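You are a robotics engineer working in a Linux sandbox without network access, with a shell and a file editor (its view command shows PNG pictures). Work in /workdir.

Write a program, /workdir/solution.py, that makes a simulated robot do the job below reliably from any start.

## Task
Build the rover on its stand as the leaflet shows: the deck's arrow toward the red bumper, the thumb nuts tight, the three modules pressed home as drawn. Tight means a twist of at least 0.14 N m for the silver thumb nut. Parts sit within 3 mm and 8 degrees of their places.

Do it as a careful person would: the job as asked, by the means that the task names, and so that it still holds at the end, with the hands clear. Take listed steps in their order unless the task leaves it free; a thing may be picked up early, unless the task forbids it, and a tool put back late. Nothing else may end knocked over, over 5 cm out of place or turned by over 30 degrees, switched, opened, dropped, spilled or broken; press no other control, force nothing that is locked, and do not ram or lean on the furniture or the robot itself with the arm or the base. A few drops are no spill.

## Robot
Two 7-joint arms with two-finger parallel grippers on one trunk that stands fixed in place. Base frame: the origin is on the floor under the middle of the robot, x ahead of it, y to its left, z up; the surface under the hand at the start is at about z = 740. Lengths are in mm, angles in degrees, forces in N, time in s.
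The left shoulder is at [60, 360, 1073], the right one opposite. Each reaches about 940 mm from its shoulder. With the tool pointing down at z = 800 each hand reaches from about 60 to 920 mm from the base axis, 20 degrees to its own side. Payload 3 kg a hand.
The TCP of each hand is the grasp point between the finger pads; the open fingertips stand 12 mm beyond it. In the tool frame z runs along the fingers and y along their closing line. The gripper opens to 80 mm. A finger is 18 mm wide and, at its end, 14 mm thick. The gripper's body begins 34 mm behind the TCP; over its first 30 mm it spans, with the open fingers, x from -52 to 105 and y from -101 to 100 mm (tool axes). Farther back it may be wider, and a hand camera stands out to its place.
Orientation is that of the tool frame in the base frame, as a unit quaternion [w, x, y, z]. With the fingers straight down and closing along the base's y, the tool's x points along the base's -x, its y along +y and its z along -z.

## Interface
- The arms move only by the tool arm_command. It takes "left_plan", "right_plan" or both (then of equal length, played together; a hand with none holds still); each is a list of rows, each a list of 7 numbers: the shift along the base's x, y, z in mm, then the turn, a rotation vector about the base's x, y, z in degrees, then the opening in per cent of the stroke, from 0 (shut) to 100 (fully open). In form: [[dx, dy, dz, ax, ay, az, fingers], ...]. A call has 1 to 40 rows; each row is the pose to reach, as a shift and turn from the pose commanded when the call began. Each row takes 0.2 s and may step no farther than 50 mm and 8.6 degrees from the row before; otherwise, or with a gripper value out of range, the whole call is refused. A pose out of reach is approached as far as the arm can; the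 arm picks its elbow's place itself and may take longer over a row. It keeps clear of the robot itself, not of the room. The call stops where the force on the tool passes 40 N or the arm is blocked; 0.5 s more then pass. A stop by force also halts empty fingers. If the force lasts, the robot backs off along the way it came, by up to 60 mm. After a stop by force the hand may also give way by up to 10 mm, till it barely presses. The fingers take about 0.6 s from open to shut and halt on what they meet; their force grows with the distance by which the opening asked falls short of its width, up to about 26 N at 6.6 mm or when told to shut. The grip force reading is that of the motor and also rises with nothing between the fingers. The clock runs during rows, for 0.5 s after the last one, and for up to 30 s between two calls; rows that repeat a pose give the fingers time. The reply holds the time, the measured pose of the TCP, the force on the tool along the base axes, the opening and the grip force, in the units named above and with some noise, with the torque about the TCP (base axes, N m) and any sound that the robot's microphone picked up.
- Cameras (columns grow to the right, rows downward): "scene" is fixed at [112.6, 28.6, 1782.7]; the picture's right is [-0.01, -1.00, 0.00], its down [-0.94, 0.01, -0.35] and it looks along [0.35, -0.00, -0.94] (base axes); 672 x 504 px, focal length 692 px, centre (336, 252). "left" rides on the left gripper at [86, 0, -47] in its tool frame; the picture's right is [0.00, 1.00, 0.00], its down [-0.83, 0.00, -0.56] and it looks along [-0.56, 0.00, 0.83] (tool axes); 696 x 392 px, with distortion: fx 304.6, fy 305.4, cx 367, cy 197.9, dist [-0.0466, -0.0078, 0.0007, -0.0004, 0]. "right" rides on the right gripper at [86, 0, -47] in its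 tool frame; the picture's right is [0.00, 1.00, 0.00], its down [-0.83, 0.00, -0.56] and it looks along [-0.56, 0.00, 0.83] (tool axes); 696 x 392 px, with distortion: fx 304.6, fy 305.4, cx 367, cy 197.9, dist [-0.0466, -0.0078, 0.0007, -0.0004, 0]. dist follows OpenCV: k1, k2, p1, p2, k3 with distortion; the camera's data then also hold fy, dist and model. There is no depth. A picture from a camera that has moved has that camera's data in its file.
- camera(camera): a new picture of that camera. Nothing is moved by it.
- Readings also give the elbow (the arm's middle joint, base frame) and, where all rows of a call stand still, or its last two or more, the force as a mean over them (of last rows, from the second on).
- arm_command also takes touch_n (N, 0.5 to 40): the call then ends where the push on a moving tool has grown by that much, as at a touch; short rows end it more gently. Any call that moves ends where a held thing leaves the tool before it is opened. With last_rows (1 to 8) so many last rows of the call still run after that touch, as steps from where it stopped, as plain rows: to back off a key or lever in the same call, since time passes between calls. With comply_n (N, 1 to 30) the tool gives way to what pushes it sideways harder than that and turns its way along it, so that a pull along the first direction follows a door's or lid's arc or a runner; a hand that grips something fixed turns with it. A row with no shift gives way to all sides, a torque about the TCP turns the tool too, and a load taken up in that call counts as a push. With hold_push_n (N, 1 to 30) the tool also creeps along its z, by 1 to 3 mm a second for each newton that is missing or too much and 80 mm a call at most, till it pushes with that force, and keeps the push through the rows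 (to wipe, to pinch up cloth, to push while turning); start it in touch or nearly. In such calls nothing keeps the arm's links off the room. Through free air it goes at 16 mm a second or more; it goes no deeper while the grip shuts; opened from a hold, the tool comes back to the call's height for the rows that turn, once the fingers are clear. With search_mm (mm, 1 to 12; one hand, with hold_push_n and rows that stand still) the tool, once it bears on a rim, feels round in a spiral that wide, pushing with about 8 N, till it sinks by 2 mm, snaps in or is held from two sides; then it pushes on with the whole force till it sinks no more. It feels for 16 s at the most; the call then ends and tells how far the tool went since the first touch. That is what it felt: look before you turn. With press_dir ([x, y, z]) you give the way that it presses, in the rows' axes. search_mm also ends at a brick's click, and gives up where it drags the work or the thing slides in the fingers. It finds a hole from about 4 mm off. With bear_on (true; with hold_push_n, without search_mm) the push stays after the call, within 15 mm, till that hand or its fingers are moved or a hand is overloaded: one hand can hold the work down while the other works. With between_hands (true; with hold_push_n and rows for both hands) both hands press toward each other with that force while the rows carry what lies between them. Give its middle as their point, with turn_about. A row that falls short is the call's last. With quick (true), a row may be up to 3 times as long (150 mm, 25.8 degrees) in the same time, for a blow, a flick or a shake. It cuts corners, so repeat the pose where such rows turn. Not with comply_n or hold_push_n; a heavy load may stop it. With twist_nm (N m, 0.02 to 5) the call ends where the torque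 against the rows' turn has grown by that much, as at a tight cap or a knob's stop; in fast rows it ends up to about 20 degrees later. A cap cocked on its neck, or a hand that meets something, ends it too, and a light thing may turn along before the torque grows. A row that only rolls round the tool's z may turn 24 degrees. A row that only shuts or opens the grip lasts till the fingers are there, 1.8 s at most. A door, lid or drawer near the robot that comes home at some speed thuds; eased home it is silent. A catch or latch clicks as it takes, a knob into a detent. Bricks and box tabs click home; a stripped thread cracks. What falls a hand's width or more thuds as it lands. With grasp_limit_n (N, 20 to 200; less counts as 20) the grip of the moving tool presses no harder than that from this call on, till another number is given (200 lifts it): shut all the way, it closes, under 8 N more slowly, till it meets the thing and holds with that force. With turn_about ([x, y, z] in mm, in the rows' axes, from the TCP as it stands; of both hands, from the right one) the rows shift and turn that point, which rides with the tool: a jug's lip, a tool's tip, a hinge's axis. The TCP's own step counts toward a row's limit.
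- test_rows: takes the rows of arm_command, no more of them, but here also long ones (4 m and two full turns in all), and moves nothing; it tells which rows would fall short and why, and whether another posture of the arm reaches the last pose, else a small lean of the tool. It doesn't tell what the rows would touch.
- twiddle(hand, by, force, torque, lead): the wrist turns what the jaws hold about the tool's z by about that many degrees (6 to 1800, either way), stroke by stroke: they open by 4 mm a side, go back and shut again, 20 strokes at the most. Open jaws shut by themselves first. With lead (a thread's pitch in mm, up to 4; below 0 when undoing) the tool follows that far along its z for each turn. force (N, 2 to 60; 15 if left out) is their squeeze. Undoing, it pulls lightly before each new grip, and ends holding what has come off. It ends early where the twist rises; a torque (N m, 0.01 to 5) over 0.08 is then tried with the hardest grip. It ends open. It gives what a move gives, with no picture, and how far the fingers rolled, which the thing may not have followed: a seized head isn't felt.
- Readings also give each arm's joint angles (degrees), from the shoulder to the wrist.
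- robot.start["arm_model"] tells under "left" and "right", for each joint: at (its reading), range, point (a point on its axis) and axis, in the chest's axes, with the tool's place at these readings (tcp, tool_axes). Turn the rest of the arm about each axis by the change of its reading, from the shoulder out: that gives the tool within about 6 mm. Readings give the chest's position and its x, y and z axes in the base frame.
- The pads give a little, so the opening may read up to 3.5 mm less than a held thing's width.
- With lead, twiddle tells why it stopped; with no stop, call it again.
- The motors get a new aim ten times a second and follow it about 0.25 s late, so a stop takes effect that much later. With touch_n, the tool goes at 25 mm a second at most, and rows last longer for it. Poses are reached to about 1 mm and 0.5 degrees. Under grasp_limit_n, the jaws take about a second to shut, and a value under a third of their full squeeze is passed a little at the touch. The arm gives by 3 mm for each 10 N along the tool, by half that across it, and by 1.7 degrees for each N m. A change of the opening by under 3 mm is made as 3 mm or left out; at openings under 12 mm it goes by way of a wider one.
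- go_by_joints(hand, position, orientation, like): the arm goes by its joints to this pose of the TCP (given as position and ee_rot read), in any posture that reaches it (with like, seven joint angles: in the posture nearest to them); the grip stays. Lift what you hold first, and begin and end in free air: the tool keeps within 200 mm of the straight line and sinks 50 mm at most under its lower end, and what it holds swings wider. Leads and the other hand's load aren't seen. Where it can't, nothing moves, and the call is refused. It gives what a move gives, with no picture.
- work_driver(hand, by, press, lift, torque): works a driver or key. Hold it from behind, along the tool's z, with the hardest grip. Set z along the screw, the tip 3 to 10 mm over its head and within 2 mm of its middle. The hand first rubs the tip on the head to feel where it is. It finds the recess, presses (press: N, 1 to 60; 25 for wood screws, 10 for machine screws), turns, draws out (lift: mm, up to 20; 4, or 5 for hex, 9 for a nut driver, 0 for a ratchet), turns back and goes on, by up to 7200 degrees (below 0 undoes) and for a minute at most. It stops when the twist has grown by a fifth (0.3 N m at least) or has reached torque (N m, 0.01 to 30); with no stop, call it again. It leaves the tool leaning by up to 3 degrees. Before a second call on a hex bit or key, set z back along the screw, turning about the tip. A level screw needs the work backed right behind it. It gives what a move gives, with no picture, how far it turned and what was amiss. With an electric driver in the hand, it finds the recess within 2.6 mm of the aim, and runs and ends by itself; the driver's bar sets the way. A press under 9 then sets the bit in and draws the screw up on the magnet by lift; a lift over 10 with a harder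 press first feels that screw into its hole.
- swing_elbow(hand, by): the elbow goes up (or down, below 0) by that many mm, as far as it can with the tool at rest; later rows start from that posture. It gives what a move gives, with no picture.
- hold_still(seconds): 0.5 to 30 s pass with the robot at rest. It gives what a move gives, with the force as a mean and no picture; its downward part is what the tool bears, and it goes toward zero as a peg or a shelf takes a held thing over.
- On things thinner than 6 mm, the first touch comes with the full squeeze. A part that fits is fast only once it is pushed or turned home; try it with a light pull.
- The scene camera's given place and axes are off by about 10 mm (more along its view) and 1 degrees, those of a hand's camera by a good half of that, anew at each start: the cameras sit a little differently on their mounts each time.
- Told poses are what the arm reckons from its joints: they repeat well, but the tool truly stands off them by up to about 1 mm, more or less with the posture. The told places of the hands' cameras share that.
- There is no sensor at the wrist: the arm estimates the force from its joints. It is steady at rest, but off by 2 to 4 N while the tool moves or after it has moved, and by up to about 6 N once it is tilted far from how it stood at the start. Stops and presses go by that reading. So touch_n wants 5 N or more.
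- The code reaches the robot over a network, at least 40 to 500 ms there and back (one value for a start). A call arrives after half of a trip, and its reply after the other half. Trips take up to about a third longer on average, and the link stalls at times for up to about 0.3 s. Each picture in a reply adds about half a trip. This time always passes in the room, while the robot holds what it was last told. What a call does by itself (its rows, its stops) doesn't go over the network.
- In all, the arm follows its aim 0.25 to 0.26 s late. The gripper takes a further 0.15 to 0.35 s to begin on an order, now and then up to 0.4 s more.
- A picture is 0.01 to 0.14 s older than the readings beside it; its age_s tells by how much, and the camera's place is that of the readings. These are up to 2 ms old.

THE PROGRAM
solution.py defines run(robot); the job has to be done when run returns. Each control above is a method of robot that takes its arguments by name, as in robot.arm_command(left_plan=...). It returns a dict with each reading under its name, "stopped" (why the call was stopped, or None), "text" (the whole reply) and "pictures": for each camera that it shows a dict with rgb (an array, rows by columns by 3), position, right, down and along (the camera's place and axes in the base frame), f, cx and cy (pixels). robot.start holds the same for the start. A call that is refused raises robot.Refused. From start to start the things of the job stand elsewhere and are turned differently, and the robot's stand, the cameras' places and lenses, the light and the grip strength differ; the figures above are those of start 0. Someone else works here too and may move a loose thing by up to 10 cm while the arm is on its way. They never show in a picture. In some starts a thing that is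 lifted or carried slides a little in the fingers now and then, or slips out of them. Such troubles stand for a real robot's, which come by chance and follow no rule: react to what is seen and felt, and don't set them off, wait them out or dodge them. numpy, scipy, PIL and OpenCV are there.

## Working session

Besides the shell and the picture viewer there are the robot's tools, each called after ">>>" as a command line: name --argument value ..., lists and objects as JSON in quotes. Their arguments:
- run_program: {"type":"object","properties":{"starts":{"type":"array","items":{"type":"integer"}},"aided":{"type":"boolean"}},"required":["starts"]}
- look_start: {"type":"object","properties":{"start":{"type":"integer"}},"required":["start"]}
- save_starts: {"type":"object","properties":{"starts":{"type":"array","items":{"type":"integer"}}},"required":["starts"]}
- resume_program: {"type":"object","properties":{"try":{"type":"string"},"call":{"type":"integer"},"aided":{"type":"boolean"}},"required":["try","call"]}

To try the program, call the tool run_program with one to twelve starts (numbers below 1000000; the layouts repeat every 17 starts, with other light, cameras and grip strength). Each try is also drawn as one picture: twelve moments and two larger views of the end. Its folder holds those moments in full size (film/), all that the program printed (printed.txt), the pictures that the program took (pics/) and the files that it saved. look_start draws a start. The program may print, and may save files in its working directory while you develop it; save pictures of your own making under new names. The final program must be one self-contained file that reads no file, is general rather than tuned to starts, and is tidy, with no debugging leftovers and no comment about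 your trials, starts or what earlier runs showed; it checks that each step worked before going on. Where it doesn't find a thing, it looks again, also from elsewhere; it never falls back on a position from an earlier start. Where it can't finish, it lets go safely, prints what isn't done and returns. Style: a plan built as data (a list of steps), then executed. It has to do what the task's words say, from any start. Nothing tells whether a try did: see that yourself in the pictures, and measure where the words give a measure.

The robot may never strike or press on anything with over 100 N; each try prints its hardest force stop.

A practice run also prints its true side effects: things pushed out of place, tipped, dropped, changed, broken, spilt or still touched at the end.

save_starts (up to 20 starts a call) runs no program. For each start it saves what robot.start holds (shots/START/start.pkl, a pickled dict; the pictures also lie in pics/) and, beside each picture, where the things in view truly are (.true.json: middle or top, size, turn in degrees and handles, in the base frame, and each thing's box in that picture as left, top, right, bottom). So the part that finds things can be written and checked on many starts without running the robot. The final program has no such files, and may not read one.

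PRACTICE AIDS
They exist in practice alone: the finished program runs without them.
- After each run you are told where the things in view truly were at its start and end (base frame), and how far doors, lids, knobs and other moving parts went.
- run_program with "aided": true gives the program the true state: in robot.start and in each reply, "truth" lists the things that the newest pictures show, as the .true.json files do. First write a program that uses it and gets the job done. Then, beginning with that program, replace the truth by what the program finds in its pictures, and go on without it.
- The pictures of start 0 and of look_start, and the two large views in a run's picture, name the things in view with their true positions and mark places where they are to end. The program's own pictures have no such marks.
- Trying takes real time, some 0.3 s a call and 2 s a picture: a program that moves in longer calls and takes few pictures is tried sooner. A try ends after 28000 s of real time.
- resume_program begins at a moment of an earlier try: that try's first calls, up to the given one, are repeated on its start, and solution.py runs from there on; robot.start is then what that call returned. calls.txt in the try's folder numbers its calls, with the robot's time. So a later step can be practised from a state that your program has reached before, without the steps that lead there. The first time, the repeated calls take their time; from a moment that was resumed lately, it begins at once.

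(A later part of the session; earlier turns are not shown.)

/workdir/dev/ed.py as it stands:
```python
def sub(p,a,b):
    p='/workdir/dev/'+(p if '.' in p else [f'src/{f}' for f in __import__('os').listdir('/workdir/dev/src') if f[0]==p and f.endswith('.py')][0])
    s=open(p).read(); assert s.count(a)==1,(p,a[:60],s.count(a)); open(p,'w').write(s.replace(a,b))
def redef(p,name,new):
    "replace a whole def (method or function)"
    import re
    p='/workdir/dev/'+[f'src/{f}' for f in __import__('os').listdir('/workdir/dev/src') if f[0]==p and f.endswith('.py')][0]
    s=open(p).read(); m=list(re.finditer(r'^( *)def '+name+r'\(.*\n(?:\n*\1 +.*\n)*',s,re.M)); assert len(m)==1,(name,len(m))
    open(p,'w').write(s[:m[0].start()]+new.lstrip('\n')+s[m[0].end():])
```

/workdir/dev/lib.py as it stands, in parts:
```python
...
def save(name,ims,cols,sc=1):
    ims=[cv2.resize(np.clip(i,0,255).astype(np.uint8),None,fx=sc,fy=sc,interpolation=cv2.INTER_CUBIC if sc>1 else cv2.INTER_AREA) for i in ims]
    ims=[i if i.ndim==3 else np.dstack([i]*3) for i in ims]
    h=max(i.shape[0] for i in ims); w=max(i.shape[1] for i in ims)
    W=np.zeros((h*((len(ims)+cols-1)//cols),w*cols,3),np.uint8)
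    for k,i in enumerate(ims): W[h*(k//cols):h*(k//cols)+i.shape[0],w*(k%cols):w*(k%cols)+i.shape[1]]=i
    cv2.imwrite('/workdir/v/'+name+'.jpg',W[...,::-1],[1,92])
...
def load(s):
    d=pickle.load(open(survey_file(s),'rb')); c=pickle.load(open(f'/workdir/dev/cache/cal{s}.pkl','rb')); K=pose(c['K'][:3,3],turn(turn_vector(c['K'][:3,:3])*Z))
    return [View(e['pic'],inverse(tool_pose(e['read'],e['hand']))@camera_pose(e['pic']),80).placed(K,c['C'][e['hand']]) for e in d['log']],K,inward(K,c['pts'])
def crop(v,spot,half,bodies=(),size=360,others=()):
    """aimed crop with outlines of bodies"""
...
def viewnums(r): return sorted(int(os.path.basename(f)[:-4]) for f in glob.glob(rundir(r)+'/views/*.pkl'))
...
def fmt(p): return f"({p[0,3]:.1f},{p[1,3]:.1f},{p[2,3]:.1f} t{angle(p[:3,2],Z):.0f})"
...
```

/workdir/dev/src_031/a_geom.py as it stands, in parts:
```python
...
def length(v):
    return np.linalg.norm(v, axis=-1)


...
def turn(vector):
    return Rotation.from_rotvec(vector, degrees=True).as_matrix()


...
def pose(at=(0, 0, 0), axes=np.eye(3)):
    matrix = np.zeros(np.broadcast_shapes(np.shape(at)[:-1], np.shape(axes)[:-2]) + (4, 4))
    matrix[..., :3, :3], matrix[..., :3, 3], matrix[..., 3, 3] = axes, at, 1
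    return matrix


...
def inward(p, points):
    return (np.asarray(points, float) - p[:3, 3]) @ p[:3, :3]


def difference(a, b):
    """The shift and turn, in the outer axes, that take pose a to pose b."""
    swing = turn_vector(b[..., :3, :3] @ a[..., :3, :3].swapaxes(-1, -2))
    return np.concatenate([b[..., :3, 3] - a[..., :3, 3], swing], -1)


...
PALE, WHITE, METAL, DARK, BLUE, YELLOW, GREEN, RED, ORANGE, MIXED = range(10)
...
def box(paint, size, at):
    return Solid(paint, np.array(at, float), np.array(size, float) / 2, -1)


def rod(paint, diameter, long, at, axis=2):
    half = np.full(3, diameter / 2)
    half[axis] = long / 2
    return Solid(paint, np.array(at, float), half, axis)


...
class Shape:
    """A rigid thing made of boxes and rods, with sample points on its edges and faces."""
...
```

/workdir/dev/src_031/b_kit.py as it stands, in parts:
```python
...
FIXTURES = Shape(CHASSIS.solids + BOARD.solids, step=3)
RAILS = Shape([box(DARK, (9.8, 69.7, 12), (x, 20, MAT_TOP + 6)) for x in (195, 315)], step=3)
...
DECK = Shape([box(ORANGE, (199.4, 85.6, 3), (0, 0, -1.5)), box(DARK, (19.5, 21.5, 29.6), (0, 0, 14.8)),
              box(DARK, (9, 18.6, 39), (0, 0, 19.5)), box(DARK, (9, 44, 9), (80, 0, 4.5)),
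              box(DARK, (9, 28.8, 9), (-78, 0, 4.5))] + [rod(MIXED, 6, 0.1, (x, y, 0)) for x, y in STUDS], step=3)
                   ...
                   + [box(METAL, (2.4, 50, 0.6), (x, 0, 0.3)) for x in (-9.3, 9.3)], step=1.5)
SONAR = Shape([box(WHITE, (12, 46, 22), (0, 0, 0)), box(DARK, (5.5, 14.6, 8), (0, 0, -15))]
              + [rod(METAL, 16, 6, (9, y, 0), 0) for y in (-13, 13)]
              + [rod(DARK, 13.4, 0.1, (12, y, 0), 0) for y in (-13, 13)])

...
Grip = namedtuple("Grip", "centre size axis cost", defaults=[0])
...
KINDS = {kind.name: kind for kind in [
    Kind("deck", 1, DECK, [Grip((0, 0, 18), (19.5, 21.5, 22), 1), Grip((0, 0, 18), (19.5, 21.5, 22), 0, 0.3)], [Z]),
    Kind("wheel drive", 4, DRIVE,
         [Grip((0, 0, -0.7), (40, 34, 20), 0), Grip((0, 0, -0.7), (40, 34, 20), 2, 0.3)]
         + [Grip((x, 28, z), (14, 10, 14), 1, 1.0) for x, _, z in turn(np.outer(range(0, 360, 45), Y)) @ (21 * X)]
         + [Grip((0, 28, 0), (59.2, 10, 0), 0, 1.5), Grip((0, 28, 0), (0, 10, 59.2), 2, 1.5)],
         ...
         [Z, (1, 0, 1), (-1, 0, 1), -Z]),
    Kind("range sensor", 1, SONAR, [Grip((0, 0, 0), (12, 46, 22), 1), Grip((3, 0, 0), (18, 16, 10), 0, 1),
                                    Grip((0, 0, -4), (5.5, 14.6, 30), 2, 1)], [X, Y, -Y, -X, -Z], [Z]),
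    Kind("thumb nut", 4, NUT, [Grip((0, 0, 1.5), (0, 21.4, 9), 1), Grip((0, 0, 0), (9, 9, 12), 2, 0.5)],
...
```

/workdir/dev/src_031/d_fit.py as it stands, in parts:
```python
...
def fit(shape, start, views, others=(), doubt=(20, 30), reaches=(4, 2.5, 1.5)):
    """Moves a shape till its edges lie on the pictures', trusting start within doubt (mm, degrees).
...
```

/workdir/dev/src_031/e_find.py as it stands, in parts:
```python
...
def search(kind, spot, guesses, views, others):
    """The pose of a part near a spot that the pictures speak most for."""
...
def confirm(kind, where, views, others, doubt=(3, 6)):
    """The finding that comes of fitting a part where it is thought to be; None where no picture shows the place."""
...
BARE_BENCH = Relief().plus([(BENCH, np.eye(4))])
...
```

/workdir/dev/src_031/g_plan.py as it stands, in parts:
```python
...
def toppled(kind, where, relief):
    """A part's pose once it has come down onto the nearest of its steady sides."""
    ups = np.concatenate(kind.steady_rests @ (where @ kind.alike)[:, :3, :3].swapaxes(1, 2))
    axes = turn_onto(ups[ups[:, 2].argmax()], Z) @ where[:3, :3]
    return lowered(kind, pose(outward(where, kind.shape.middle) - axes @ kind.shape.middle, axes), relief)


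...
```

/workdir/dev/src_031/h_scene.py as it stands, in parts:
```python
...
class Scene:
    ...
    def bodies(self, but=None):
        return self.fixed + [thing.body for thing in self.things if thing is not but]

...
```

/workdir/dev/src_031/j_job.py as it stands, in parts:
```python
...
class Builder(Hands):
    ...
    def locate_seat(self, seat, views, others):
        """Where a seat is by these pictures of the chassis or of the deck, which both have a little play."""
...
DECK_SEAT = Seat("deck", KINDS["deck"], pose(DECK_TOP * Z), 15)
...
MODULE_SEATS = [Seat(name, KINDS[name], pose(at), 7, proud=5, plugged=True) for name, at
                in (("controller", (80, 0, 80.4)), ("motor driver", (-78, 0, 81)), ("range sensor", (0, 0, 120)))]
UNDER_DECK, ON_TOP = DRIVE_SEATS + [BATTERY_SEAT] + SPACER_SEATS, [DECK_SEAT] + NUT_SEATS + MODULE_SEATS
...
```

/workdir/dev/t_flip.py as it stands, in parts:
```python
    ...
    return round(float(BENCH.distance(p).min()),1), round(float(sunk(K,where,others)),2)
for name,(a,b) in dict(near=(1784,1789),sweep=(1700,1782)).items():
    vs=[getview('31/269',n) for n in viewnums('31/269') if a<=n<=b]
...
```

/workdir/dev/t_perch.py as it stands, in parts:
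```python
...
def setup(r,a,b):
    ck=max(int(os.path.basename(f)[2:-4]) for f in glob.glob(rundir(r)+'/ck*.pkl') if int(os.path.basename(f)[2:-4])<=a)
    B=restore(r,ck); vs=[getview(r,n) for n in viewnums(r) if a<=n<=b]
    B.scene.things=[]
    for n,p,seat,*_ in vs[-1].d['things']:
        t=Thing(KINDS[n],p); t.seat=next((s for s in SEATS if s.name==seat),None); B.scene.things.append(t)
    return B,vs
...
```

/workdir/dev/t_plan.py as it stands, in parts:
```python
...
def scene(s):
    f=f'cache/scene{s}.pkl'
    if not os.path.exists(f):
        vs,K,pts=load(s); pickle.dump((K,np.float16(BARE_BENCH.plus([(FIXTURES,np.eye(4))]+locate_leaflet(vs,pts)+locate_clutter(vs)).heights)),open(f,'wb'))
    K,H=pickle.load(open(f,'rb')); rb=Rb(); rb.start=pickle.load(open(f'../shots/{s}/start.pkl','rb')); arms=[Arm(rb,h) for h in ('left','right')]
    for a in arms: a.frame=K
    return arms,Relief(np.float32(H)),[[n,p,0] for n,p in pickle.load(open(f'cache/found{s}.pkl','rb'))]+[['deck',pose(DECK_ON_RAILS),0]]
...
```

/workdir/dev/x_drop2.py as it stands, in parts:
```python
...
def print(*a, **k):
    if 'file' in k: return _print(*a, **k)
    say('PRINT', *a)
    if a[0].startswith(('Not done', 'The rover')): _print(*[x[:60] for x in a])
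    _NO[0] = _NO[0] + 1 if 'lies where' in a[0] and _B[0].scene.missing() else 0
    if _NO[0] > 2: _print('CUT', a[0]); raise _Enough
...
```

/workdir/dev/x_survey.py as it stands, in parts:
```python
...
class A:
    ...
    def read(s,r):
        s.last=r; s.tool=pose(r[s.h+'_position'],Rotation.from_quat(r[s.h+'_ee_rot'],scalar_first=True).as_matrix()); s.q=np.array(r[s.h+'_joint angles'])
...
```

View /workdir/v/a.jpg

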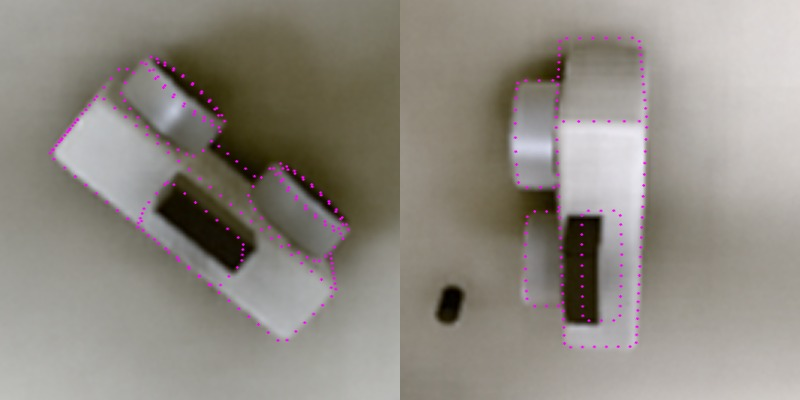

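```bash
cd /workdir/dev; cat > t_flip2.py <<'EOF'
from t_perch import setup
from lib import *
K=KINDS['range sensor']
B,vs=setup('31/269',1784,1789)
t=[t for t in B.scene.things if t.kind is K][0]
others=B.scene.bodies(t)
p=toppled(K,t.pose@pose(axes=turn(180*X)),BARE_BENCH)
f=confirm(K,p,vs,others,(10,10,.5,.001,.001,3)); print(f.score,f.share,fmt(f.pose))
ims=[crop(v,f.pose[:3,3],32,[(K.shape,f.pose)],400) for v in vs]
for size in [(5.5,14.6,8),(5,17,8),(5,14.6,8),(5,16,7),(5,16,6)]:
    P=Shape([box(DARK,size,(0,0,-11-size[2]/2))],step=1)
    for dx in (0,2):
        w,s=fit(P,f.pose@pose(dx*X),vs,others,(3,3,.5,.001,.001,.001),(5,3,2,1.5))
        print(size,inward(f.pose,w[:3,3]).round(1),round(s,2))
for size in [(12,46,22),(13,46,22),(14,46,22),(15,46,22),(14,45,22),(14,46,20)]:
    P=Shape([box(WHITE,size,((size[0]-12)/2,0,0))],step=1)
    w,s=fit(P,f.pose,vs,others,(3,3,.5,.001,.001,2),(5,3,2,1.5))
    print(size,inward(f.pose,w[:3,3]).round(1),round(s,2))
save('a',ims,2)
EOF
python t_flip2.py
for f in ../runs/026_*/log.txt ../runs/027_*/log.txt ../runs/031_*/log.txt; do awk -v n=$(basename $(dirname $f)) '/STEP 26/{on=1} /STEP 28/{fin=1} on&&/TAKE range/{for(i=1;i<=NF;i++) if($i~/^w[0-9]/) s=s" "$i} on&&/push snap/{s=s" "substr($4,1,1)$6"("$8$9","$10")"} fin&&/confirm range/{c=$5" "$6" "$7" "$8" "$9" "$10} END{if(s)print n,s," | ",c}' $f; done | cut -c1-230
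```

```text
0.449655893159288 0.5195988253748568 (4.1,-145.5,18.8 t180)
(5.5, 14.6, 8) [ 2.1 -0.1 -0.4] 0.73
(5.5, 14.6, 8) [ 2.1 -0.1 -0.4] 0.71
(5, 17, 8) [ 2.1 -1.   0.1] 0.7
(5, 17, 8) [ 2.1 -1.1  0.1] 0.7
(5, 14.6, 8) [2.1 0.1 0. ] 0.75
(5, 14.6, 8) [ 2.1  0.1 -0. ] 0.76
(5, 16, 7) [ 2.  -0.5 -0.3] 0.8
(5, 16, 7) [ 2.  -0.5 -0.3] 0.82
(5, 16, 6) [ 2.1 -1.2 -0. ] 0.62
(5, 16, 6) [ 2.2 -1.2 -0.1] 0.62
(12, 46, 22) [-0.3 -0.1  0.3] 0.71
(13, 46, 22) [-0.3 -0.1  0.2] 0.5
(14, 46, 22) [-0.3 -0.1  0.2] 0.51
(15, 46, 22) [-0.3 -0.1  0.2] 0.45
(14, 45, 22) [-0.3 -0.5  0.3] 0.5
(14, 46, 20) [-0.3 -0.1 -0.2] 0.57
026_start205  w46 w46 T0.6([1.9,3.8)  |  0.55/0.59 -1.7 0.1 -3.8 0.3 0.7
026_start206  w46 w46 w46 T0.2([5.3,3.9)  |  0.62/0.56 -1.3 -0.1 -3.9 1.0 2.5
026_start207  w46 w46 w46 T-0.1([3.6,5.2)  |  0.73/0.62 -1.0 0.1 -4.9 0.9 0.1
026_start209  w46 w46 T0.5([-0.51.6,17.2])  |  0.69/0.64 -0.9 0.0 -4.1 0.2 2.1
026_start210  w46 w46 w46 T0.4([1.1,5.9)  |  0.71/0.62 -1.5 -0.2 -4.0 1.1 2.0
026_start212  w46 w46 T0.5([5.1,4.9)  |  0.60/0.53 -0.0 -0.3 -3.9 0.3 5.5
026_start213  w46 w46 T0.6([4.,5.7)  |  0.63/0.55 -1.1 -0.1 -3.8 0.3 3.9
026_start214  w46 F7.6([-1.-3.5,19.6]) F7.6([-0.3-4.,21.3]) T0.9([0.3,-1.6)  |  0.72/0.47 -1.3 -0.3 -3.6 -1.2 2.4
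026_start215  w46 w46 F6.0([1.4,4.3) F6.1([0.2,4.4) F1.2([4.2,3.) T6.2([1.3,7.3)  |  0.81/0.65 -1.0 -0.2 -4.0 0.2 2.6
026_start218  w46 w46 T-0.1([2.,2.3)  |  0.74/0.58 -1.3 -0.0 -4.4 0.1 3.5
026_start219  w46 w46 F6.9([3.4,0.5) F6.5([1.5,1.) T-0.5([6.9,6.3)  |  0.77/0.67 -1.2 0.1 -4.9 0.2 0.3
026_start220  w46 w46 T0.8([1.8,3.5)  |  0.71/0.49 -1.5 -0.0 -4.4 0.5 1.0
027_start238  w30 w46 w46 w46 T-0.3([2.8,6.6)  |  0.78/0.61 -1.2 -0.2 -4.3 0.2 -0.2
027_start239  w46 T0.6([1.1,4.7)  |  0.65/0.61 -1.0 -0.3 -3.9 0.6 3.2
027_start245  w46 w46 w46 w46 T0.2([0.1,0.7)  |  0.76/0.59 -1.3 -0.1 -4.1 0.7 1.6
027_start247  w46 w46 T-0.3([4.1,3.5)  |  0.79/0.69 -1.2 0.1 -4.4 0.4 1.1
027_start250  w46 T0.9([1.8,3.3)  |  0.71/0.56 -1.7 -0.2 -3.5 -0.3 2.7
027_start253  w46 w46 F6.4([0.3,-0.8) F7.6([-1.9-1.3,21.8]) T0.4([2.6,-2.7)  |  0.75/0.61 -1.9 0.1 -4.0 -0.2 0.5
031_start255  w30 w46 T0.3([4.5,2.4)  |  0.76/0.60 -1.4 0.1 -4.4 0.4 0.9
031_start258  w46 w46 w46 T0.4([3.1,2.8)  |  0.80/0.62 -1.2 -0.0 -4.8 -0.0 -1.6
031_start260  w46 w46 T0.6([5.9,3.2)  |  0.70/0.61 -1.4 -0.1 -4.5 0.4 1.0
031_start261  w46 w46 T2.1([2.4,3.9)  |  0.72/0.64 -1.5 -0.2 -4.5 0.3 -1.2
031_start265  w46 F6.9([-3.-1.8,21.) F7.0([-4.8-3.4,21.1]) T-0.3([-1.4-1.5,18.2])  |  0.75/0.63 -1.2 -0.2 -5.1 -0.4 -2.7
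031_start266  w46 w46 w30 w46 T0.1([3.9,-0.7)  |  0.56/0.59 -0.4 -0.2 -4.0 1.0 3.6
031_start268  w46 w46 T0.7([6.1,2.7)  |  0.68/0.61 -1.1 0.0 -4.2 1.2 1.1
031_start269  w46 w46 F5.8([0.8,-1.4) F5.9([-0.62.1,24.6]) F5.7([5.1,-1.6) F5.7([4.8,-1.6) F-3.8([2.6,-6.5) w46 w30 w18 F-0.5([-0.4-0.1,33.3])  |  
031_start270  w46 w46 T-0.3([2.1,-3.3)  |  0.60/0.63 -0.6 -0.1 -4.8 0.1 1.4
```

View /workdir/v/a.jpg

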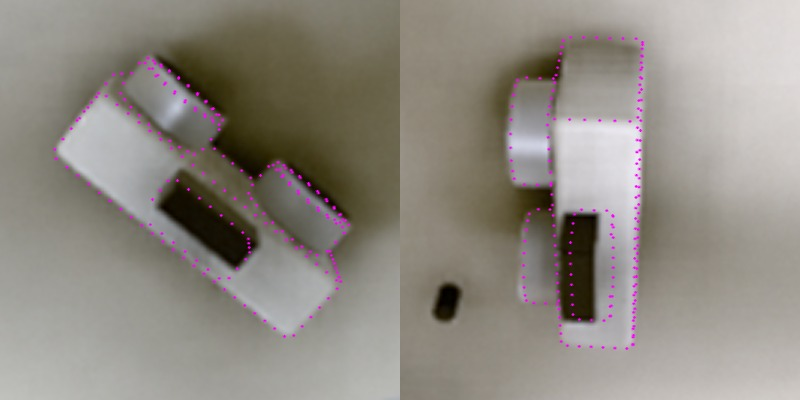

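```bash
cd /workdir/dev; cat > t_off.py <<'EOF'
import pickle,glob,numpy as np
R={}
for f in sorted(glob.glob('/workdir/runs/0[23]*_start*/truth.pkl')):
    T=pickle.load(open(f,'rb'))
    if 'The rover is built' not in open(f.replace('truth.pkl','log.txt')).read(): continue
    last={}
    for n,tr in T[-12:]:
        for t in tr: last[t['name']]=t
    d=[t for k,t in last.items() if 'deck' in k]
    if not d: continue
    for k,t in last.items():
        if any(w in k for w in ('range','controller','driver')):
            v=np.array(t['centre'])-d[0]['centre']; R.setdefault(k,[]).append((-v[1],v[0],v[2],t['yaw']-d[0]['yaw'])); S=R.setdefault(k+' size',[]); S.append(t['size'])
for k,v in R.items(): print(k,len(v),np.mean(v,0).round(2),np.std(v,0).round(2))
print(d[0])
EOF
python t_off.py
for m in controller "motor driver" "range sensor"; do echo $m; for f in ../runs/026_*/log.txt ../runs/027_*/log.txt ../runs/031_*/log.txt; do sed -n '/STEP 28/,$p' $f | grep "confirm $m" | head -1; done | awk '{n++; for(i=0;i<6;i++){s[i]+=$(NF-5+i); q[i]+=$(NF-5+i)^2}} END{for(i=0;i<6;i++) printf "%.2f(%.2f) ",s[i]/n,sqrt(q[i]/n-(s[i]/n)^2); print n}'; done
for p in "22 23" "24 25"; do set -- $p; for f in ../runs/026_*/log.txt ../runs/027_*/log.txt ../runs/031_*/log.txt; do sed -n "/STEP $1 /,/STEP $2 /p" $f | awk '/push snap/{s=s" "substr($4,1,1)$6} END{if(s)printf "%s;",s}'; done; echo; done
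```

```text
motor driver 35 [-99.31   9.54  26.54 -84.86] [ 33.52  34.31   0.5  102.92]
motor driver size 35 [34. 40. 19.] [0. 0. 0.]
rover controller 35 [ 58.63   9.94  23.2  -84.69] [ 33.62  34.56   0.4  103.04]
rover controller size 35 [21. 53. 12.] [0. 0. 0.]
range sensor 3 [-37.67 -11.67  62.   -65.  ] [ 0.47 33.71  0.   93.19]
range sensor size 3 [19. 46. 30.] [0. 0. 0.]
{'name': 'deck spacer', 'centre': [472.0, -8.0, 794.0], 'size': [12.0, 12.0, 24.0], 'yaw': 138.0, 'tilt': 0, 'foot_top_z': [782.0, 806.0]}
controller
0.08(0.30) -0.23(0.32) 0.26(0.42) 0.37(0.78) 1.66(1.99) 0.01(0.34) 26
motor driver
0.07(0.13) -0.00(0.30) -0.03(0.28) 0.05(0.69) -0.27(0.56) -0.11(0.36) 26
range sensor
-1.22(0.47) -0.10(0.12) 0.07(0.36) 0.25(0.47) -0.42(1.75) 0.01(0.50) 26
 F-3.4; T-0.6; T-0.3; T0.8; T0.7; T-0.7; T0.4; T1.0; T-0.9; T1.7; T-1.2; T0.2; T0.4; T1.3; F9.9 F9.9 F10.1 F10.0 F9.9 F10.0 F9.8 F9.8 F9.8 F12.3 F12.2 F11.9 F11.9 F11.7 F12.0 F11.7 F11.7 F11.9 F11.6 F7.6 F7.5 F7.6 F7.5 F7.4 F6.9 F7.4 F6.3 F6.4 F6.9 F5.8 F7.0 F5.8 F7.4 F5.4; T0.3; T0.3; T0.6; T-0.1; T-0.5; F1.8; T-0.5; T-0.1; T1.9; F-2.7; T0.8; T0.3; T-0.2;
 T0.4; T0.0; T-0.3; T0.2; T0.2; T-0.7; T0.4; T1.1; T-0.7; F5.9 F6.1 T-0.9; T0.1; T0.9; T-0.8; T1.1; T0.4; T-0.5; T0.9; F-3.2 T0.1; F-0.4; T-0.2; T2.0; T-0.2; T1.2; T0.9; F0.1; T1.0;
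```

```bash
cd /workdir/dev; sed -i "s/T\[-12:\]/T/; s/'deck' in k/'rover deck' in k/; s/^print(d\[0\])//" t_off.py; sed -i "s/v=np.array(t\['centre'\])-d\[0\]\['centre'\];/v=np.array(t['centre'])-d[0]['centre']\n            if 'range' in k and not 28<v[2]<32: continue\n            pass;/" t_off.py; python t_off.py
grep -l "F9.9\|above 9.9" ../runs/02[67]_*/log.txt ../runs/031_*/log.txt
```

```text
motor driver 35 [-7.794e+01  9.000e-02 -6.460e+00  3.000e-02] [0.23 0.69 0.5  0.38]
motor driver size 35 [34. 40. 19.] [0. 0. 0.]
rover controller 35 [80.    0.49 -9.8   0.2 ] [0.24 0.55 0.4  0.47]
rover controller size 35 [21. 53. 12.] [0. 0. 0.]
range sensor 3 [ 1.67 -0.33 29.    0.  ] [0.47 0.47 0.   0.  ]
range sensor size 3 [19. 46. 30.] [0. 0. 0.]
../runs/027_start241/log.txt
```

```bash
cd /workdir/dev; cat > t_sonar.py <<'EOF'
from t_perch import setup
from lib import *
import re
K=KINDS['range sensor']; cases=[]
for f in sorted(glob.glob('/workdir/runs/02[67]_*/log.txt')+glob.glob('/workdir/runs/031_*/log.txt')):
    r='/'.join(re.search(r'0(\d+)_start(\d+)',f).groups()); txt=open(f).read(); ns=viewnums(r)
    for m in re.finditer(r'#(\d+) confirm range sensor.*\n(?:#\d+ (?:confirm|identify).*\n)*#\d+ refind',txt):
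        n=int(m[1]); a=[k for k in ns if k<=n][-2]; cases.append((r,a,n,0))
    if 'The rover is built' in txt:
        a=int(re.search(r'#(\d+) STEP 28',txt)[1]); cases.append((r,a+1,[k for k in ns if k>a][3],1))
print(len(cases)); D=[]
for r,a,b,fin in cases:
    B,vs=setup(r,a,b); t=[t for t in B.scene.things if t.kind is K][0]
    others=[o for o in B.scene.bodies(t) if o[0] in (FIXTURES,RAILS) or length(o[1][:3,3]-t.spot)<90]
    p=confirm(K,t.pose,vs,others).pose
    home=B.locate_seat(MODULE_SEATS[2],vs,B.scene.bodies()) if fin else None
    D.append((r,a,b,fin,p,home))
pickle.dump(D,open('cache/sonar.pkl','wb'))
import collections; print(collections.Counter((d[3],tuple(np.rint(d[4][2,:3]).astype(int).tolist())) for d in D))
EOF
time python t_sonar.py
```

```text
26
Counter({(1, (0, 0, 1)): 26})
real	0m15.009s
user	0m14.532s
sys	0m0.158s
```

```bash
cd /workdir/dev; grep -A1 -m3 "confirm range" ../runs/026_start205/log.txt | cut -c1-150 | cat -A | head -5
```

```text
#1088   confirm range sensor 1.99/0.62 1.5 0.6 -1.9 0.1 -1.5 -0.9$
#1088  refind 1.5 0.6 -1.9 0.1 -1.5 -0.9$
--$
#1109   confirm range sensor 1.77/0.55 0.5 0.1 -0.7 1.6 -2.2 0.5$
#1109   identify [ 150.  -165.2   17. ] range sensor 1.81/0.54 (146.9,-166.2,13.1 t94)$
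```

```bash
cd /workdir/dev; sed -i 's/txt=open(f).read();/txt=re.sub(" +"," ",open(f).read());/' t_sonar.py; time python t_sonar.py
cat > t_sonar2.py <<'EOF'
from t_perch import setup
from lib import *
K=KINDS['range sensor']; D=pickle.load(open('cache/sonar.pkl','rb'))
import collections
seen=collections.Counter(); ims=[]
for r,a,b,fin,p,home in D:
    key=(fin,tuple(np.rint(p[2,:3]).astype(int).tolist())); seen[key]+=1
    if seen[key] in (1,):
        B,vs=setup(r,a,b); ims+=[crop(v,p[:3,3],33,[(K.shape,p)],300) for v in vs[:2]]
save('a',ims,4)
EOF
python t_sonar2.py
```

```text
91
Counter({(0, (1, 0, 0)): 53, (1, (0, 0, 1)): 26, (0, (0, 0, 1)): 4, (0, (-1, 0, 0)): 3, (0, (1, 0, -1)): 2, (0, (0, 0, -1)): 1, (0, (0, -1, 0)): 1, (0, (-1, 0, 1)): 1})
real	0m23.670s
user	0m23.147s
sys	0m0.208s
```

View /workdir/v/a.jpg

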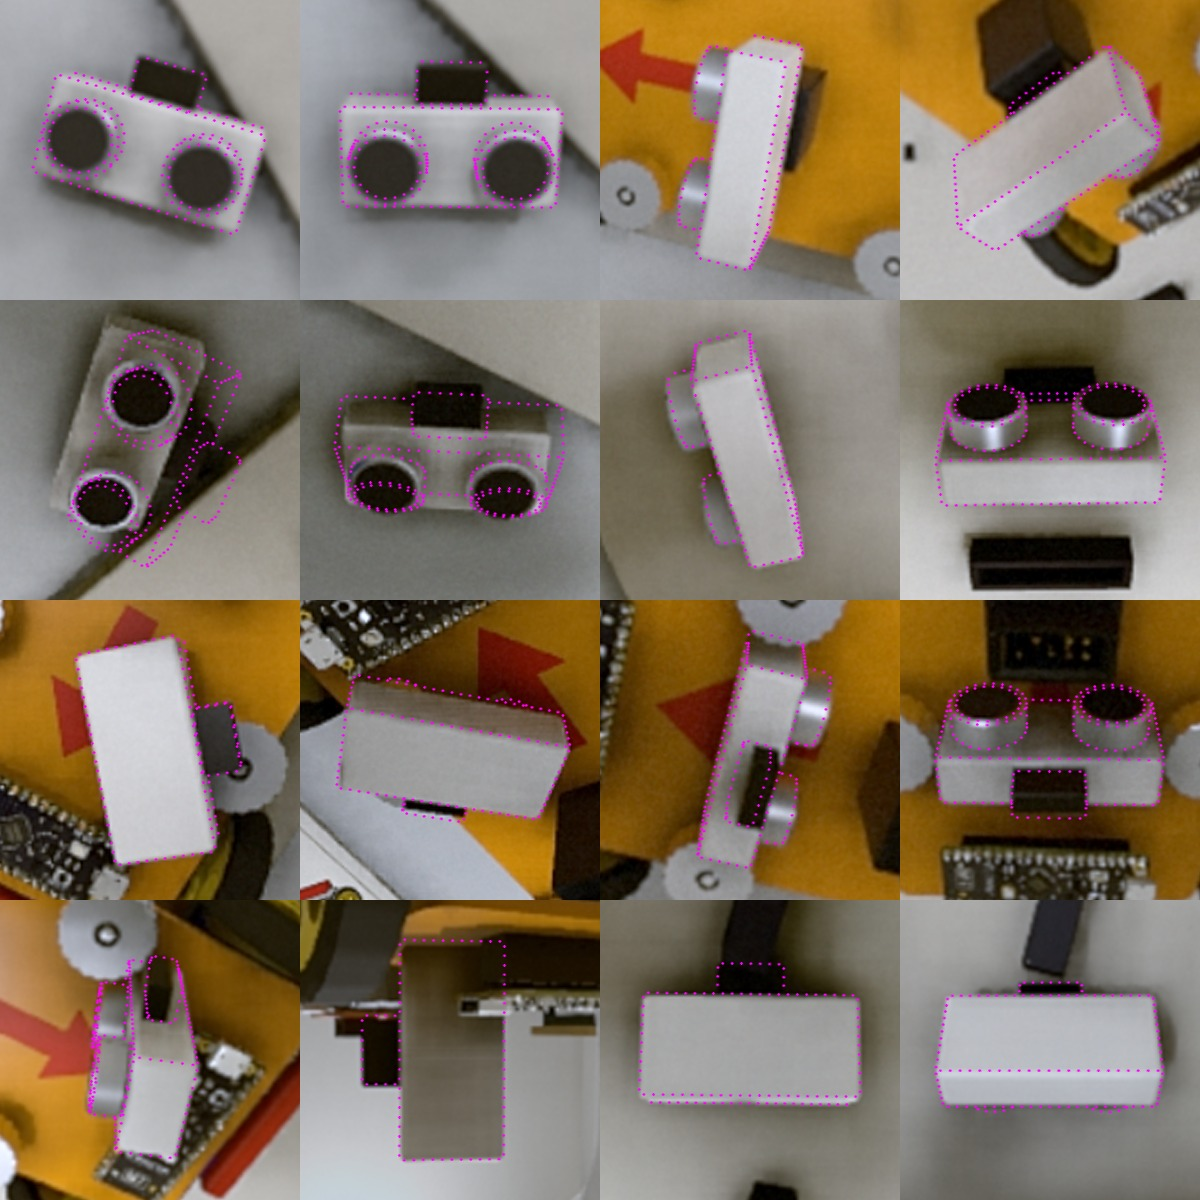

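```bash
cd /workdir/dev; cat > t_sonar3.py <<'EOF'
from t_perch import setup
from lib import *
from multiprocessing import Pool
import collections
K=KINDS['range sensor']; D=pickle.load(open('cache/sonar.pkl','rb'))
seen=collections.Counter(); C=[]
for r,a,b,fin,p,home in D:
    key=(fin,tuple(np.rint(p[2,:3]).astype(int).tolist())); seen[key]+=1
    if seen[key]<5 or seen[key]%(3 if not fin else 4)==0:
        B,vs=setup(r,a,b); t=[t for t in B.scene.things if t.kind is K][0]
        if fit(K.shape,p,vs,(),(2,5),(2.5,1.5))[1]>0.45: C.append((vs[:3],p,[(DECK,DECK_SEAT.pose)] if fin else [],fin,home))
def shape(q):
    return Shape([box(WHITE,(q['bx'],q['by'],q['bz']),(0,0,0)),box(DARK,(q['px'],q['py'],q['pz']),(q['po'],0,-(q['bz']+q['pz'])/2))]
      +[rod(METAL,q['td'],q['tl'],((q['bx']+q['tl'])/2,y,0),0) for y in (-q['ty'],q['ty'])]+[rod(DARK,q['dd'],0.1,(q['bx']/2+q['tl'],y,0),0) for y in (-q['ty'],q['ty'])])
def ev(q):
    S=shape(q); F=[fit(S,p,vs,o,(2,5),(2.5,1.5,1.5)) for vs,p,o,fin,home in C]
    return np.mean([s for _,s in F]), np.mean([difference(c[4],w) for c,(w,_) in zip(C,F) if c[3]],0).round(1)
q=dict(bx=12,by=46,bz=22,px=5.5,py=14.6,pz=8,po=0,td=16,tl=6,ty=13,dd=13.4)
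print(len(C),ev(q))
with Pool(2) as P:
    for k,vals in [('po',(1,2,2.5,3)),('tl',(6,6.5,7,7.5)),('bx',(11,11.5,12,12.5)),('px',(4.5,5,5.5,6)),('py',(14,14.6,15.2,16)),('pz',(7,7.5,8,8.5)),('ty',(12.5,13,13.5,14)),('dd',(12.6,13,13.4,14)),('po',(1.5,2,2.5,3))]:
        R=P.map(ev,[{**q,k:v} for v in vals]); i=int(np.argmax([r[0] for r in R])); q[k]=vals[i]; print(k,vals,np.round([r[0] for r in R],3),R[i][1],flush=True)
print(q)
EOF
time python t_sonar3.py
```

```text
39 (np.float64(0.6361019627596154), array([-1.2,  0. , -0.1,  0.2, -0.8, -0.1]))
po (1, 2, 2.5, 3) [0.65 0.65 0.65 0.64] [-1.2  0.  -0.1  0.2 -0.8 -0.1]
tl (6, 6.5, 7, 7.5) [0.65 0.67 0.67 0.64] [-1.6  0.1 -0.3  0.3  0.1 -0. ]
bx (11, 11.5, 12, 12.5) [0.68 0.68 0.67 0.63] [-1.6  0.1 -0.   0.3  0.3 -0. ]
px (4.5, 5, 5.5, 6) [0.68 0.68 0.68 0.68] [-1.6  0.1 -0.   0.3  0.3 -0. ]
py (14, 14.6, 15.2, 16) [0.68 0.68 0.68 0.67] [-1.6  0.1 -0.   0.3  0.3 -0. ]
pz (7, 7.5, 8, 8.5) [0.66 0.67 0.68 0.68] [-1.6  0.1 -0.   0.3  0.3 -0. ]
ty (12.5, 13, 13.5, 14) [0.66 0.68 0.66 0.63] [-1.6  0.1 -0.   0.3  0.3 -0. ]
dd (12.6, 13, 13.4, 14) [0.69 0.69 0.68 0.66] [-1.6  0.1 -0.   0.3  0.3  0. ]
po (1.5, 2, 2.5, 3) [0.68 0.69 0.69 0.68] [-1.6  0.1 -0.   0.3  0.3  0. ]
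{'bx': 11.5, 'by': 46, 'bz': 22, 'px': 6, 'py': 14.6, 'pz': 8, 'po': 2, 'td': 16, 'tl': 7, 'ty': 13, 'dd': 13}
real	0m25.834s
user	0m42.593s
sys	0m0.228s
```

```bash
cd /workdir/dev; python - <<'EOF'
from ed import *
sub('b','''SONAR = Shape([box(WHITE, (12, 46, 22), (0, 0, 0)), box(DARK, (5.5, 14.6, 8), (0, 0, -15))]
              + [rod(METAL, 16, 6, (9, y, 0), 0) for y in (-13, 13)]
              + [rod(DARK, 13.4, 0.1, (12, y, 0), 0) for y in (-13, 13)])''','''SONAR = Shape([box(WHITE, (11.6, 46, 22), (0, 0, 0)), box(DARK, (5.5, 14.6, 8), (2, 0, -15))]
              + [rod(METAL, 16, 7, (9.3, y, 0), 0) for y in (-13, 13)]
              + [rod(DARK, 13, 0.1, (12.8, y, 0), 0) for y in (-13, 13)])''')
sub('b','''[Grip((0, 0, 0), (12, 46, 22), 1), Grip((3, 0, 0), (18, 16, 10), 0, 1),
                                    Grip((0, 0, -4), (5.5, 14.6, 30), 2, 1)]''','''[Grip((0, 0, 0), (12, 46, 22), 1), Grip((3.5, 0, 0), (18.6, 16, 10), 0, 1),
                                    Grip((2, 0, -4), (5.5, 14.6, 30), 2, 1)]''')
sub('j','("range sensor", (0, 0, 120))','("range sensor", (-1.8, 0, 120))')
EOF
sed -i 's/sweep=(1700,1782)/sweep=(1758,1782)/' t_flip.py; python t_flip.py; ./L 31/269 1690 1782 | ./F | grep -v " \. \|look$\|settle" | cut -c1-170
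```

```text
near 2
   as found 0.53 0.67 (4.1,-145.4,18.5 t2) (-3.6, 0.02)
   flipped 0.84 0.66 (4.1,-145.4,18.6 t179) (-0.6, 0.0)
   id (np.float64(0.86), np.float64(0.67), '(4.1,-145.4,18.6 t179)', (-0.5, 0.0))
   id (np.float64(0.83), np.float64(0.67), '(4.2,-145.3,18.7 t179)', (-0.4, 0.0))
   id (np.float64(0.83), np.float64(0.66), '(4.2,-145.4,18.6 t179)', (-0.5, 0.0))
   id (np.float64(0.85), np.float64(0.68), '(4.2,-145.4,18.6 t179)', (-0.5, 0.0))
   id (np.float64(0.83), np.float64(0.56), '(4.9,-145.0,19.0 t176)', (-0.4, 0.0))
   id (np.float64(0.81), np.float64(0.66), '(4.1,-145.4,18.6 t179)', (-0.5, 0.0))
sweep 8
   as found 0.76 0.79 (4.3,-145.7,18.5 t1) (-3.5, 0.02)
   flipped 1.05 0.81 (4.3,-145.7,18.6 t179) (-0.7, 0.0)
   id (np.float64(1.07), np.float64(0.8), '(4.3,-145.7,18.6 t179)', (-0.6, 0.0))
   id (np.float64(1.07), np.float64(0.81), '(4.3,-145.8,18.6 t179)', (-0.7, 0.0))
   id (np.float64(1.07), np.float64(0.81), '(4.3,-145.7,18.6 t179)', (-0.6, 0.0))
   id (np.float64(1.07), np.float64(0.81), '(4.3,-145.7,18.6 t179)', (-0.6, 0.0))
   id (np.float64(1.07), np.float64(0.81), '(4.3,-145.7,18.6 t179)', (-0.5, 0.0))
   id (np.float64(1.07), np.float64(0.81), '(4.3,-145.7,18.6 t179)', (-0.7, 0.0))
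#1692 DROP range sensor (47.9,-11.8,124.8 t180)
#1694 PRINT place the range sensor: test drop
#1720 confirm range sensor -1.11/0.07 -0.1 -0.1 -0.6 1.2 -0.1 -0.8
#1720 confirm range sensor -0.76/0.18 -0.5 -0.5 -0.8 4.0 -0.8 0.4
#1738 identify [53. 18. 82.] range sensor 0.87/0.57 (58.6,20.8,91.3 t91)
#1738 TAKE range sensor (58.6,20.8,91.3 t91) right c10.2 w30 op44/44 53/38 -> (-46.9,-147.5,20.1 t90
#1747 confirm range sensor 0.50/0.64 1.0 -0.2 0.6 -1.1 0.3 -3.3
#1747 confirm range sensor 0.45/0.58 -0.0 0.1 -0.1 -0.0 0.0 -1.0
#1747 refind 1.0 -0.1 0.6 -0.4 -0.8 -4.3
#1754 DROP range sensor (38.9,-31.6,159.4 t81)
#1756 PRINT place the range sensor: test drop
#1782 identify [ 4.3 -135.6 30. ] range sensor 0.65/0.73 (4.9,-145.3,18.6 t5)
#1782 TAKE range sensor (4.9,-145.3,18.6 t5) right c1.2 w18 op32/32 5/0 -> (0.0,-0.0,120.0 t0)
```

```bash
cd /workdir/dev; ./L 31/256 1535 1632 | ./F | cut -c1-130 | awk 'NR<200' | grep -v "look$"
```

```text
#1535 . go_ r 0 [486.3,11.0,879.7] F [0.9,-1.8,1.3] op 67.7 0.0
#1537 confirm controller 1.31/0.67 0.6 -0.1 0.6 1.2 0.5 0.1
#1537 confirm controller 1.16/0.46 0.3 -0.4 -0.6 0.0 -0.0 -0.2
#1537 refind 0.6 -0.1 0.6 1.2 0.5 0.1
#1538 . arm r 6 [487.6,6.7,850.0] F [2.3,-0.7,1.7] op 67.7 0.0
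#1538 settle True 1 -0.1 0.4 -0.4 0.0 -0.1 -0.1
#1539 . arm r 5 [488.4,4.5,830.8] F [1.6,-1.5,1.9] op 67.7 0.1
#1539 settle True 1 -0.1 -0.3 0.2 0.0 -0.1 -0.1
#1540 . arm r 2 [488.4,4.6,830.9] F [1.7,-1.5,1.8] op 51.9 40.0
#1541 . arm r 4 [488.7,4.7,838.7] F [3.1,-1.5,0.8] op 51.9 40.0
#1542 . arm r 2 [488.5,4.2,853.8] F [2.4,0.2,0.6] op 51.9 40.3
#1543 . arm r 3 [489.0,5.1,896.9] F [1.2,0.3,0.7] op 51.9 40.0
#1544 . go_ r 0 [293.5,144.1,896.9] F [3.4,-0.7,0.2] op 51.9 39.8
#1545 . arm r 9 [293.4,144.1,788.7] F [1.8,-0.2,1.9] op 51.9 40.0
#1547 held 0.1 0.7 -0.3 -0.0 -0.4 -0.0
#1548 . arm r 6 [293.0,143.9,767.7] F [1.1,-0.1,3.4] op 51.9 40.1
#1549 . arm r 2 [293.1,143.9,766.1] F [1.3,-0.8,1.3] op 66.9 0.1
#1550 . arm r 6 [290.6,138.3,816.1] F [1.3,-0.4,-0.1] op 66.9 0.1
#1550 TAKE controller (-59.6,-164.7,17.3 t0) right c0.4 w21 op35/35 0/0 -> (80.0,0.0,80.4 t0)
#1551 . go_ r 0 [301.4,163.4,828.3] F [0.7,-0.4,0.8] op 66.9 0.0
#1554 . arm r 2 [301.4,163.4,828.4] F [0.5,-0.5,1.5] op 34.9 0.0
#1555 . go_ r 0 [292.9,141.5,814.3] F [2.6,0.3,1.4] op 34.9 0.2
#1557 confirm controller 1.47/0.70 -0.3 -0.1 1.1 -1.9 -2.4 0.5
#1557 confirm controller 1.40/0.69 -0.2 0.1 0.8 -0.0 -0.0 -0.4
#1557 refind -0.4 -0.1 0.8 -0.0 -0.0 0.1
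#1558 . arm r 6 [292.7,142.2,784.8] F [2.7,-1.0,1.6] op 34.9 0.0
#1558 settle True 1 0.0 0.1 0.2 -0.2 0.0 -0.0
#1559 . arm r 5 [292.9,142.4,764.5] F [1.9,-0.7,2.8] op 34.9 0.1
#1559 settle True 1 -0.2 0.3 -0.1 -0.2 0.0 -0.0
#1560 . arm r 2 [292.9,142.4,764.5] F [2.0,-0.7,2.9] op 19.7 40.1
#1561 . arm r 4 [292.7,142.2,772.9] F [-0.2,-1.3,0.2] op 19.7 39.6
#1562 . arm r 2 [292.8,142.2,787.4] F [2.5,-1.3,1.3] op 19.7 40.1
#1563 . arm r 5 [293.1,142.6,883.8] F [2.5,-1.2,1.4] op 19.7 39.8
#1564 . go_ r 0 [457.5,2.6,883.8] F [1.3,0.1,0.3] op 19.7 39.8
#1565 . arm r 4 [457.6,2.5,845.9] F [1.8,1.3,0.7] op 19.7 40.4
#1567 held -0.0 0.2 0.4 0.0 0.2 -0.1
#1567 seat 0.2 0.6 0.2 -0.0 0.0 0.0
#1568 . arm r 3 [458.2,1.6,836.0] F [0.1,0.1,2.1] op 19.7 39.9
#1569 . arm r 1 [458.3,2.3,836.3] F [1.9,-0.6,1.0] op 19.7 40.2
#1570 . arm r 1 [457.3,1.5,836.0] F [1.3,-0.6,1.6] op 19.7 40.1
#1571 . arm r 1 [458.2,2.1,835.9] F [0.3,0.3,0.8] op 19.7 39.6
#1572 . arm r 1 [457.4,1.8,836.3] F [2.4,0.9,1.1] op 19.7 40.1
#1572 settle True 5 0.1 -0.5 0.1 0.1 0.1 0.3
#1573 . arm r 1 [457.3,1.9,835.0] F [2.3,-0.2,1.0] op 19.7 40.4
#1574 . arm r 1 [457.4,1.7,834.3] F [2.7,0.1,0.9] op 19.7 40.0
#1575 . arm r 1 [457.3,1.7,834.2] F [2.2,-0.1,3.5] op 19.7 39.8
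#1576 . arm r 1 [457.3,1.6,834.2] F [2.9,0.3,7.4] op 19.7 40.5
#1577 . arm r 1 [457.3,1.6,834.1] F [2.5,-0.3,9.6] op 19.7 39.8
#1578 . arm r 1 [457.4,1.6,833.9] F [2.2,-0.6,11.5] op 19.7 39.8
#1579 . arm r 1 [457.4,1.7,833.3] F [3.9,1.1,12.8] op 19.7 40.3
#1580 . arm r 1 [457.4,1.1,832.7] F [2.9,-0.6,13.8] op 19.7 39.9
#1581 . arm r 1 [457.9,1.8,832.3] F [3.6,-0.9,15.9] op 19.7 39.6
#1582 . arm r 1 [457.5,0.3,831.4] F [5.8,-3.5,16.7] op 19.7 40.3
#1583 . arm r 1 [457.5,0.8,831.2] F [5.1,-5.9,20.1] op 19.7 40.1
#1584 . arm r 1 [457.6,1.3,831.0] F [4.2,-6.9,22.9] op 19.7 39.7
#1585 . arm r 1 [457.7,1.3,830.8] F [3.8,-7.9,25.0] op 19.7 40.5
#1586 . arm r 1 [457.8,1.3,830.6] F [5.2,-6.7,26.5] op 19.7 39.9
#1587 . arm r 1 [457.9,1.2,830.3] F [6.1,-8.7,28.8] op 19.7 39.9
#1588 . arm r 1 [458.4,0.9,829.0] F [5.9,-10.8,28.7] op 20.0 39.6
#1589 . arm r 1 [458.3,0.9,829.0] F [4.3,-11.3,33.0] op 20.0 39.6
#1589 push snap False above 1.8 F [ 4.3 -11.3 33. ]
#1590 . arm r 7 [458.2,1.8,830.3] F [2.9,3.7,2.3] op 19.9 39.8
#1591 . arm r 2 [458.1,0.5,829.3] F [2.2,-0.1,0.7] op 34.9 0.1
#1592 . arm r 6 [458.2,0.4,879.3] F [1.2,-0.3,0.7] op 34.9 0.1
#1594 seat -0.1 1.3 0.2 -0.0 -0.0 0.4
#1594 confirm controller 0.77/0.58 -0.3 -0.6 -1.2 -0.7 -1.2 0.1
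#1594 confirm controller 0.80/0.64 -0.2 0.2 0.0 -8.6 -0.1 0.6
#1594 confirm controller 0.78/0.45 -0.2 0.0 -0.4 -1.7 -0.1 0.7
#1594 STEP 23 press the controller sim 2995 real 3589 cpu 230
#1595 . go_ r 0 [399.7,-400.0,1200.0] F [3.5,0.9,3.3] op 34.9 0.1
#1596 . go_ l 0 [457.4,159.9,871.3] F [-2.5,-0.2,-1.0] op 79.8 0.0
#1597 . arm l 2 [457.2,159.7,871.5] F [-2.7,0.7,-0.6] op 0.0 31.0
#1598 . arm l 7 [457.6,159.8,836.2] F [-2.0,-0.3,-0.6] op 0.0 31.2
#1598 settle True 1 -0.3 0.2 -0.3 0.0 0.1 0.2
#1599 . arm l 3 [457.2,159.8,832.7] F [-2.0,0.6,-2.2] op 0.0 31.0
#1600 . go_ r 0 [458.9,2.2,874.8] F [1.4,-0.1,0.7] op 34.9 0.0
#1601 . arm r 2 [459.1,2.1,874.8] F [0.5,-0.4,0.7] op 0.0 31.4
#1602 . arm r 7 [459.2,2.5,840.0] F [2.1,0.9,0.7] op 0.0 30.8
#1602 settle True 1 -0.1 0.3 0.0 -0.1 -0.1 0.1
#1603 . arm r 1 [459.2,2.6,839.8] F [1.9,0.6,3.0] op 0.0 30.9
#1604 . arm r 1 [459.1,2.5,839.7] F [3.2,1.9,4.8] op 0.0 31.0
#1605 . arm r 1 [459.1,2.5,839.5] F [2.8,1.3,7.0] op 0.0 31.4
#1606 . arm r 1 [458.8,2.6,839.3] F [1.8,0.7,11.0] op 0.0 30.8
#1607 . arm r 1 [458.8,2.5,839.0] F [2.9,1.1,13.1] op 0.0 30.9
#1608 . arm r 1 [459.0,2.1,838.8] F [1.7,-0.3,15.5] op 0.0 30.8
#1609 . arm r 1 [459.0,1.9,838.6] F [1.2,-0.5,18.1] op 0.0 30.9
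#1610 . arm r 1 [458.9,1.6,838.0] F [0.8,-0.9,20.1] op 0.0 31.1
#1611 . arm r 1 [458.9,1.5,837.5] F [0.6,-1.0,20.5] op 0.0 31.2
#1612 . arm r 1 [459.0,1.8,837.6] F [0.3,-1.3,22.4] op 0.0 30.5
#1613 . arm r 1 [459.1,1.7,837.4] F [0.5,-1.3,26.4] op 0.0 30.8
#1614 . arm r 1 [459.1,1.7,837.3] F [1.4,-3.1,28.8] op 0.0 30.5
#1615 . arm r 1 [459.1,1.8,837.3] F [0.8,-3.7,31.0] op 0.0 31.0
#1616 . arm r 1 [459.1,1.8,837.2] F [1.9,-2.8,32.6] op 0.0 30.6
#1616 push snap False above 6.2 F [ 1.9 -2.8 32.6]
#1617 . arm r 7 [458.9,2.3,837.9] F [1.1,1.6,4.5] op 0.0 31.3
#1618 . arm r 6 [459.0,1.4,887.0] F [2.5,-0.2,0.5] op 0.0 30.8
#1620 . go_ r 0 [400.0,-400.5,1200.1] F [1.9,-0.9,2.1] op 0.0 31.2
#1621 . arm l 6 [456.7,180.6,878.0] F [-2.5,0.5,-2.4] op 0.0 30.9
#1622 . arm l 2 [456.8,180.4,877.9] F [-2.5,0.5,-2.5] op 80.0 0.1
#1623 . go_ l 0 [448.8,13.5,906.0] F [-0.6,-1.3,-2.4] op 80.0 0.0
#1626 . go_ l 0 [460.3,-13.8,905.9] F [-0.8,-1.4,-2.1] op 80.0 0.2
#1629 . go_ l 0 [475.6,6.6,906.2] F [-1.1,-0.3,-3.1] op 80.0 0.1
#1631 seat 0.3 0.8 0.2 0.0 0.0 0.5
#1631 confirm controller 0.05/0.13 -1.5 -0.7 -1.4 -0.3 -0.2 0.4
#1631 confirm controller -0.13/0.15 -0.4 -1.3 0.8 0.3 -1.8 0.4
#1631 confirm controller -0.14/0.15 -0.4 -0.6 -1.4 0.3 -0.8 0.5
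```

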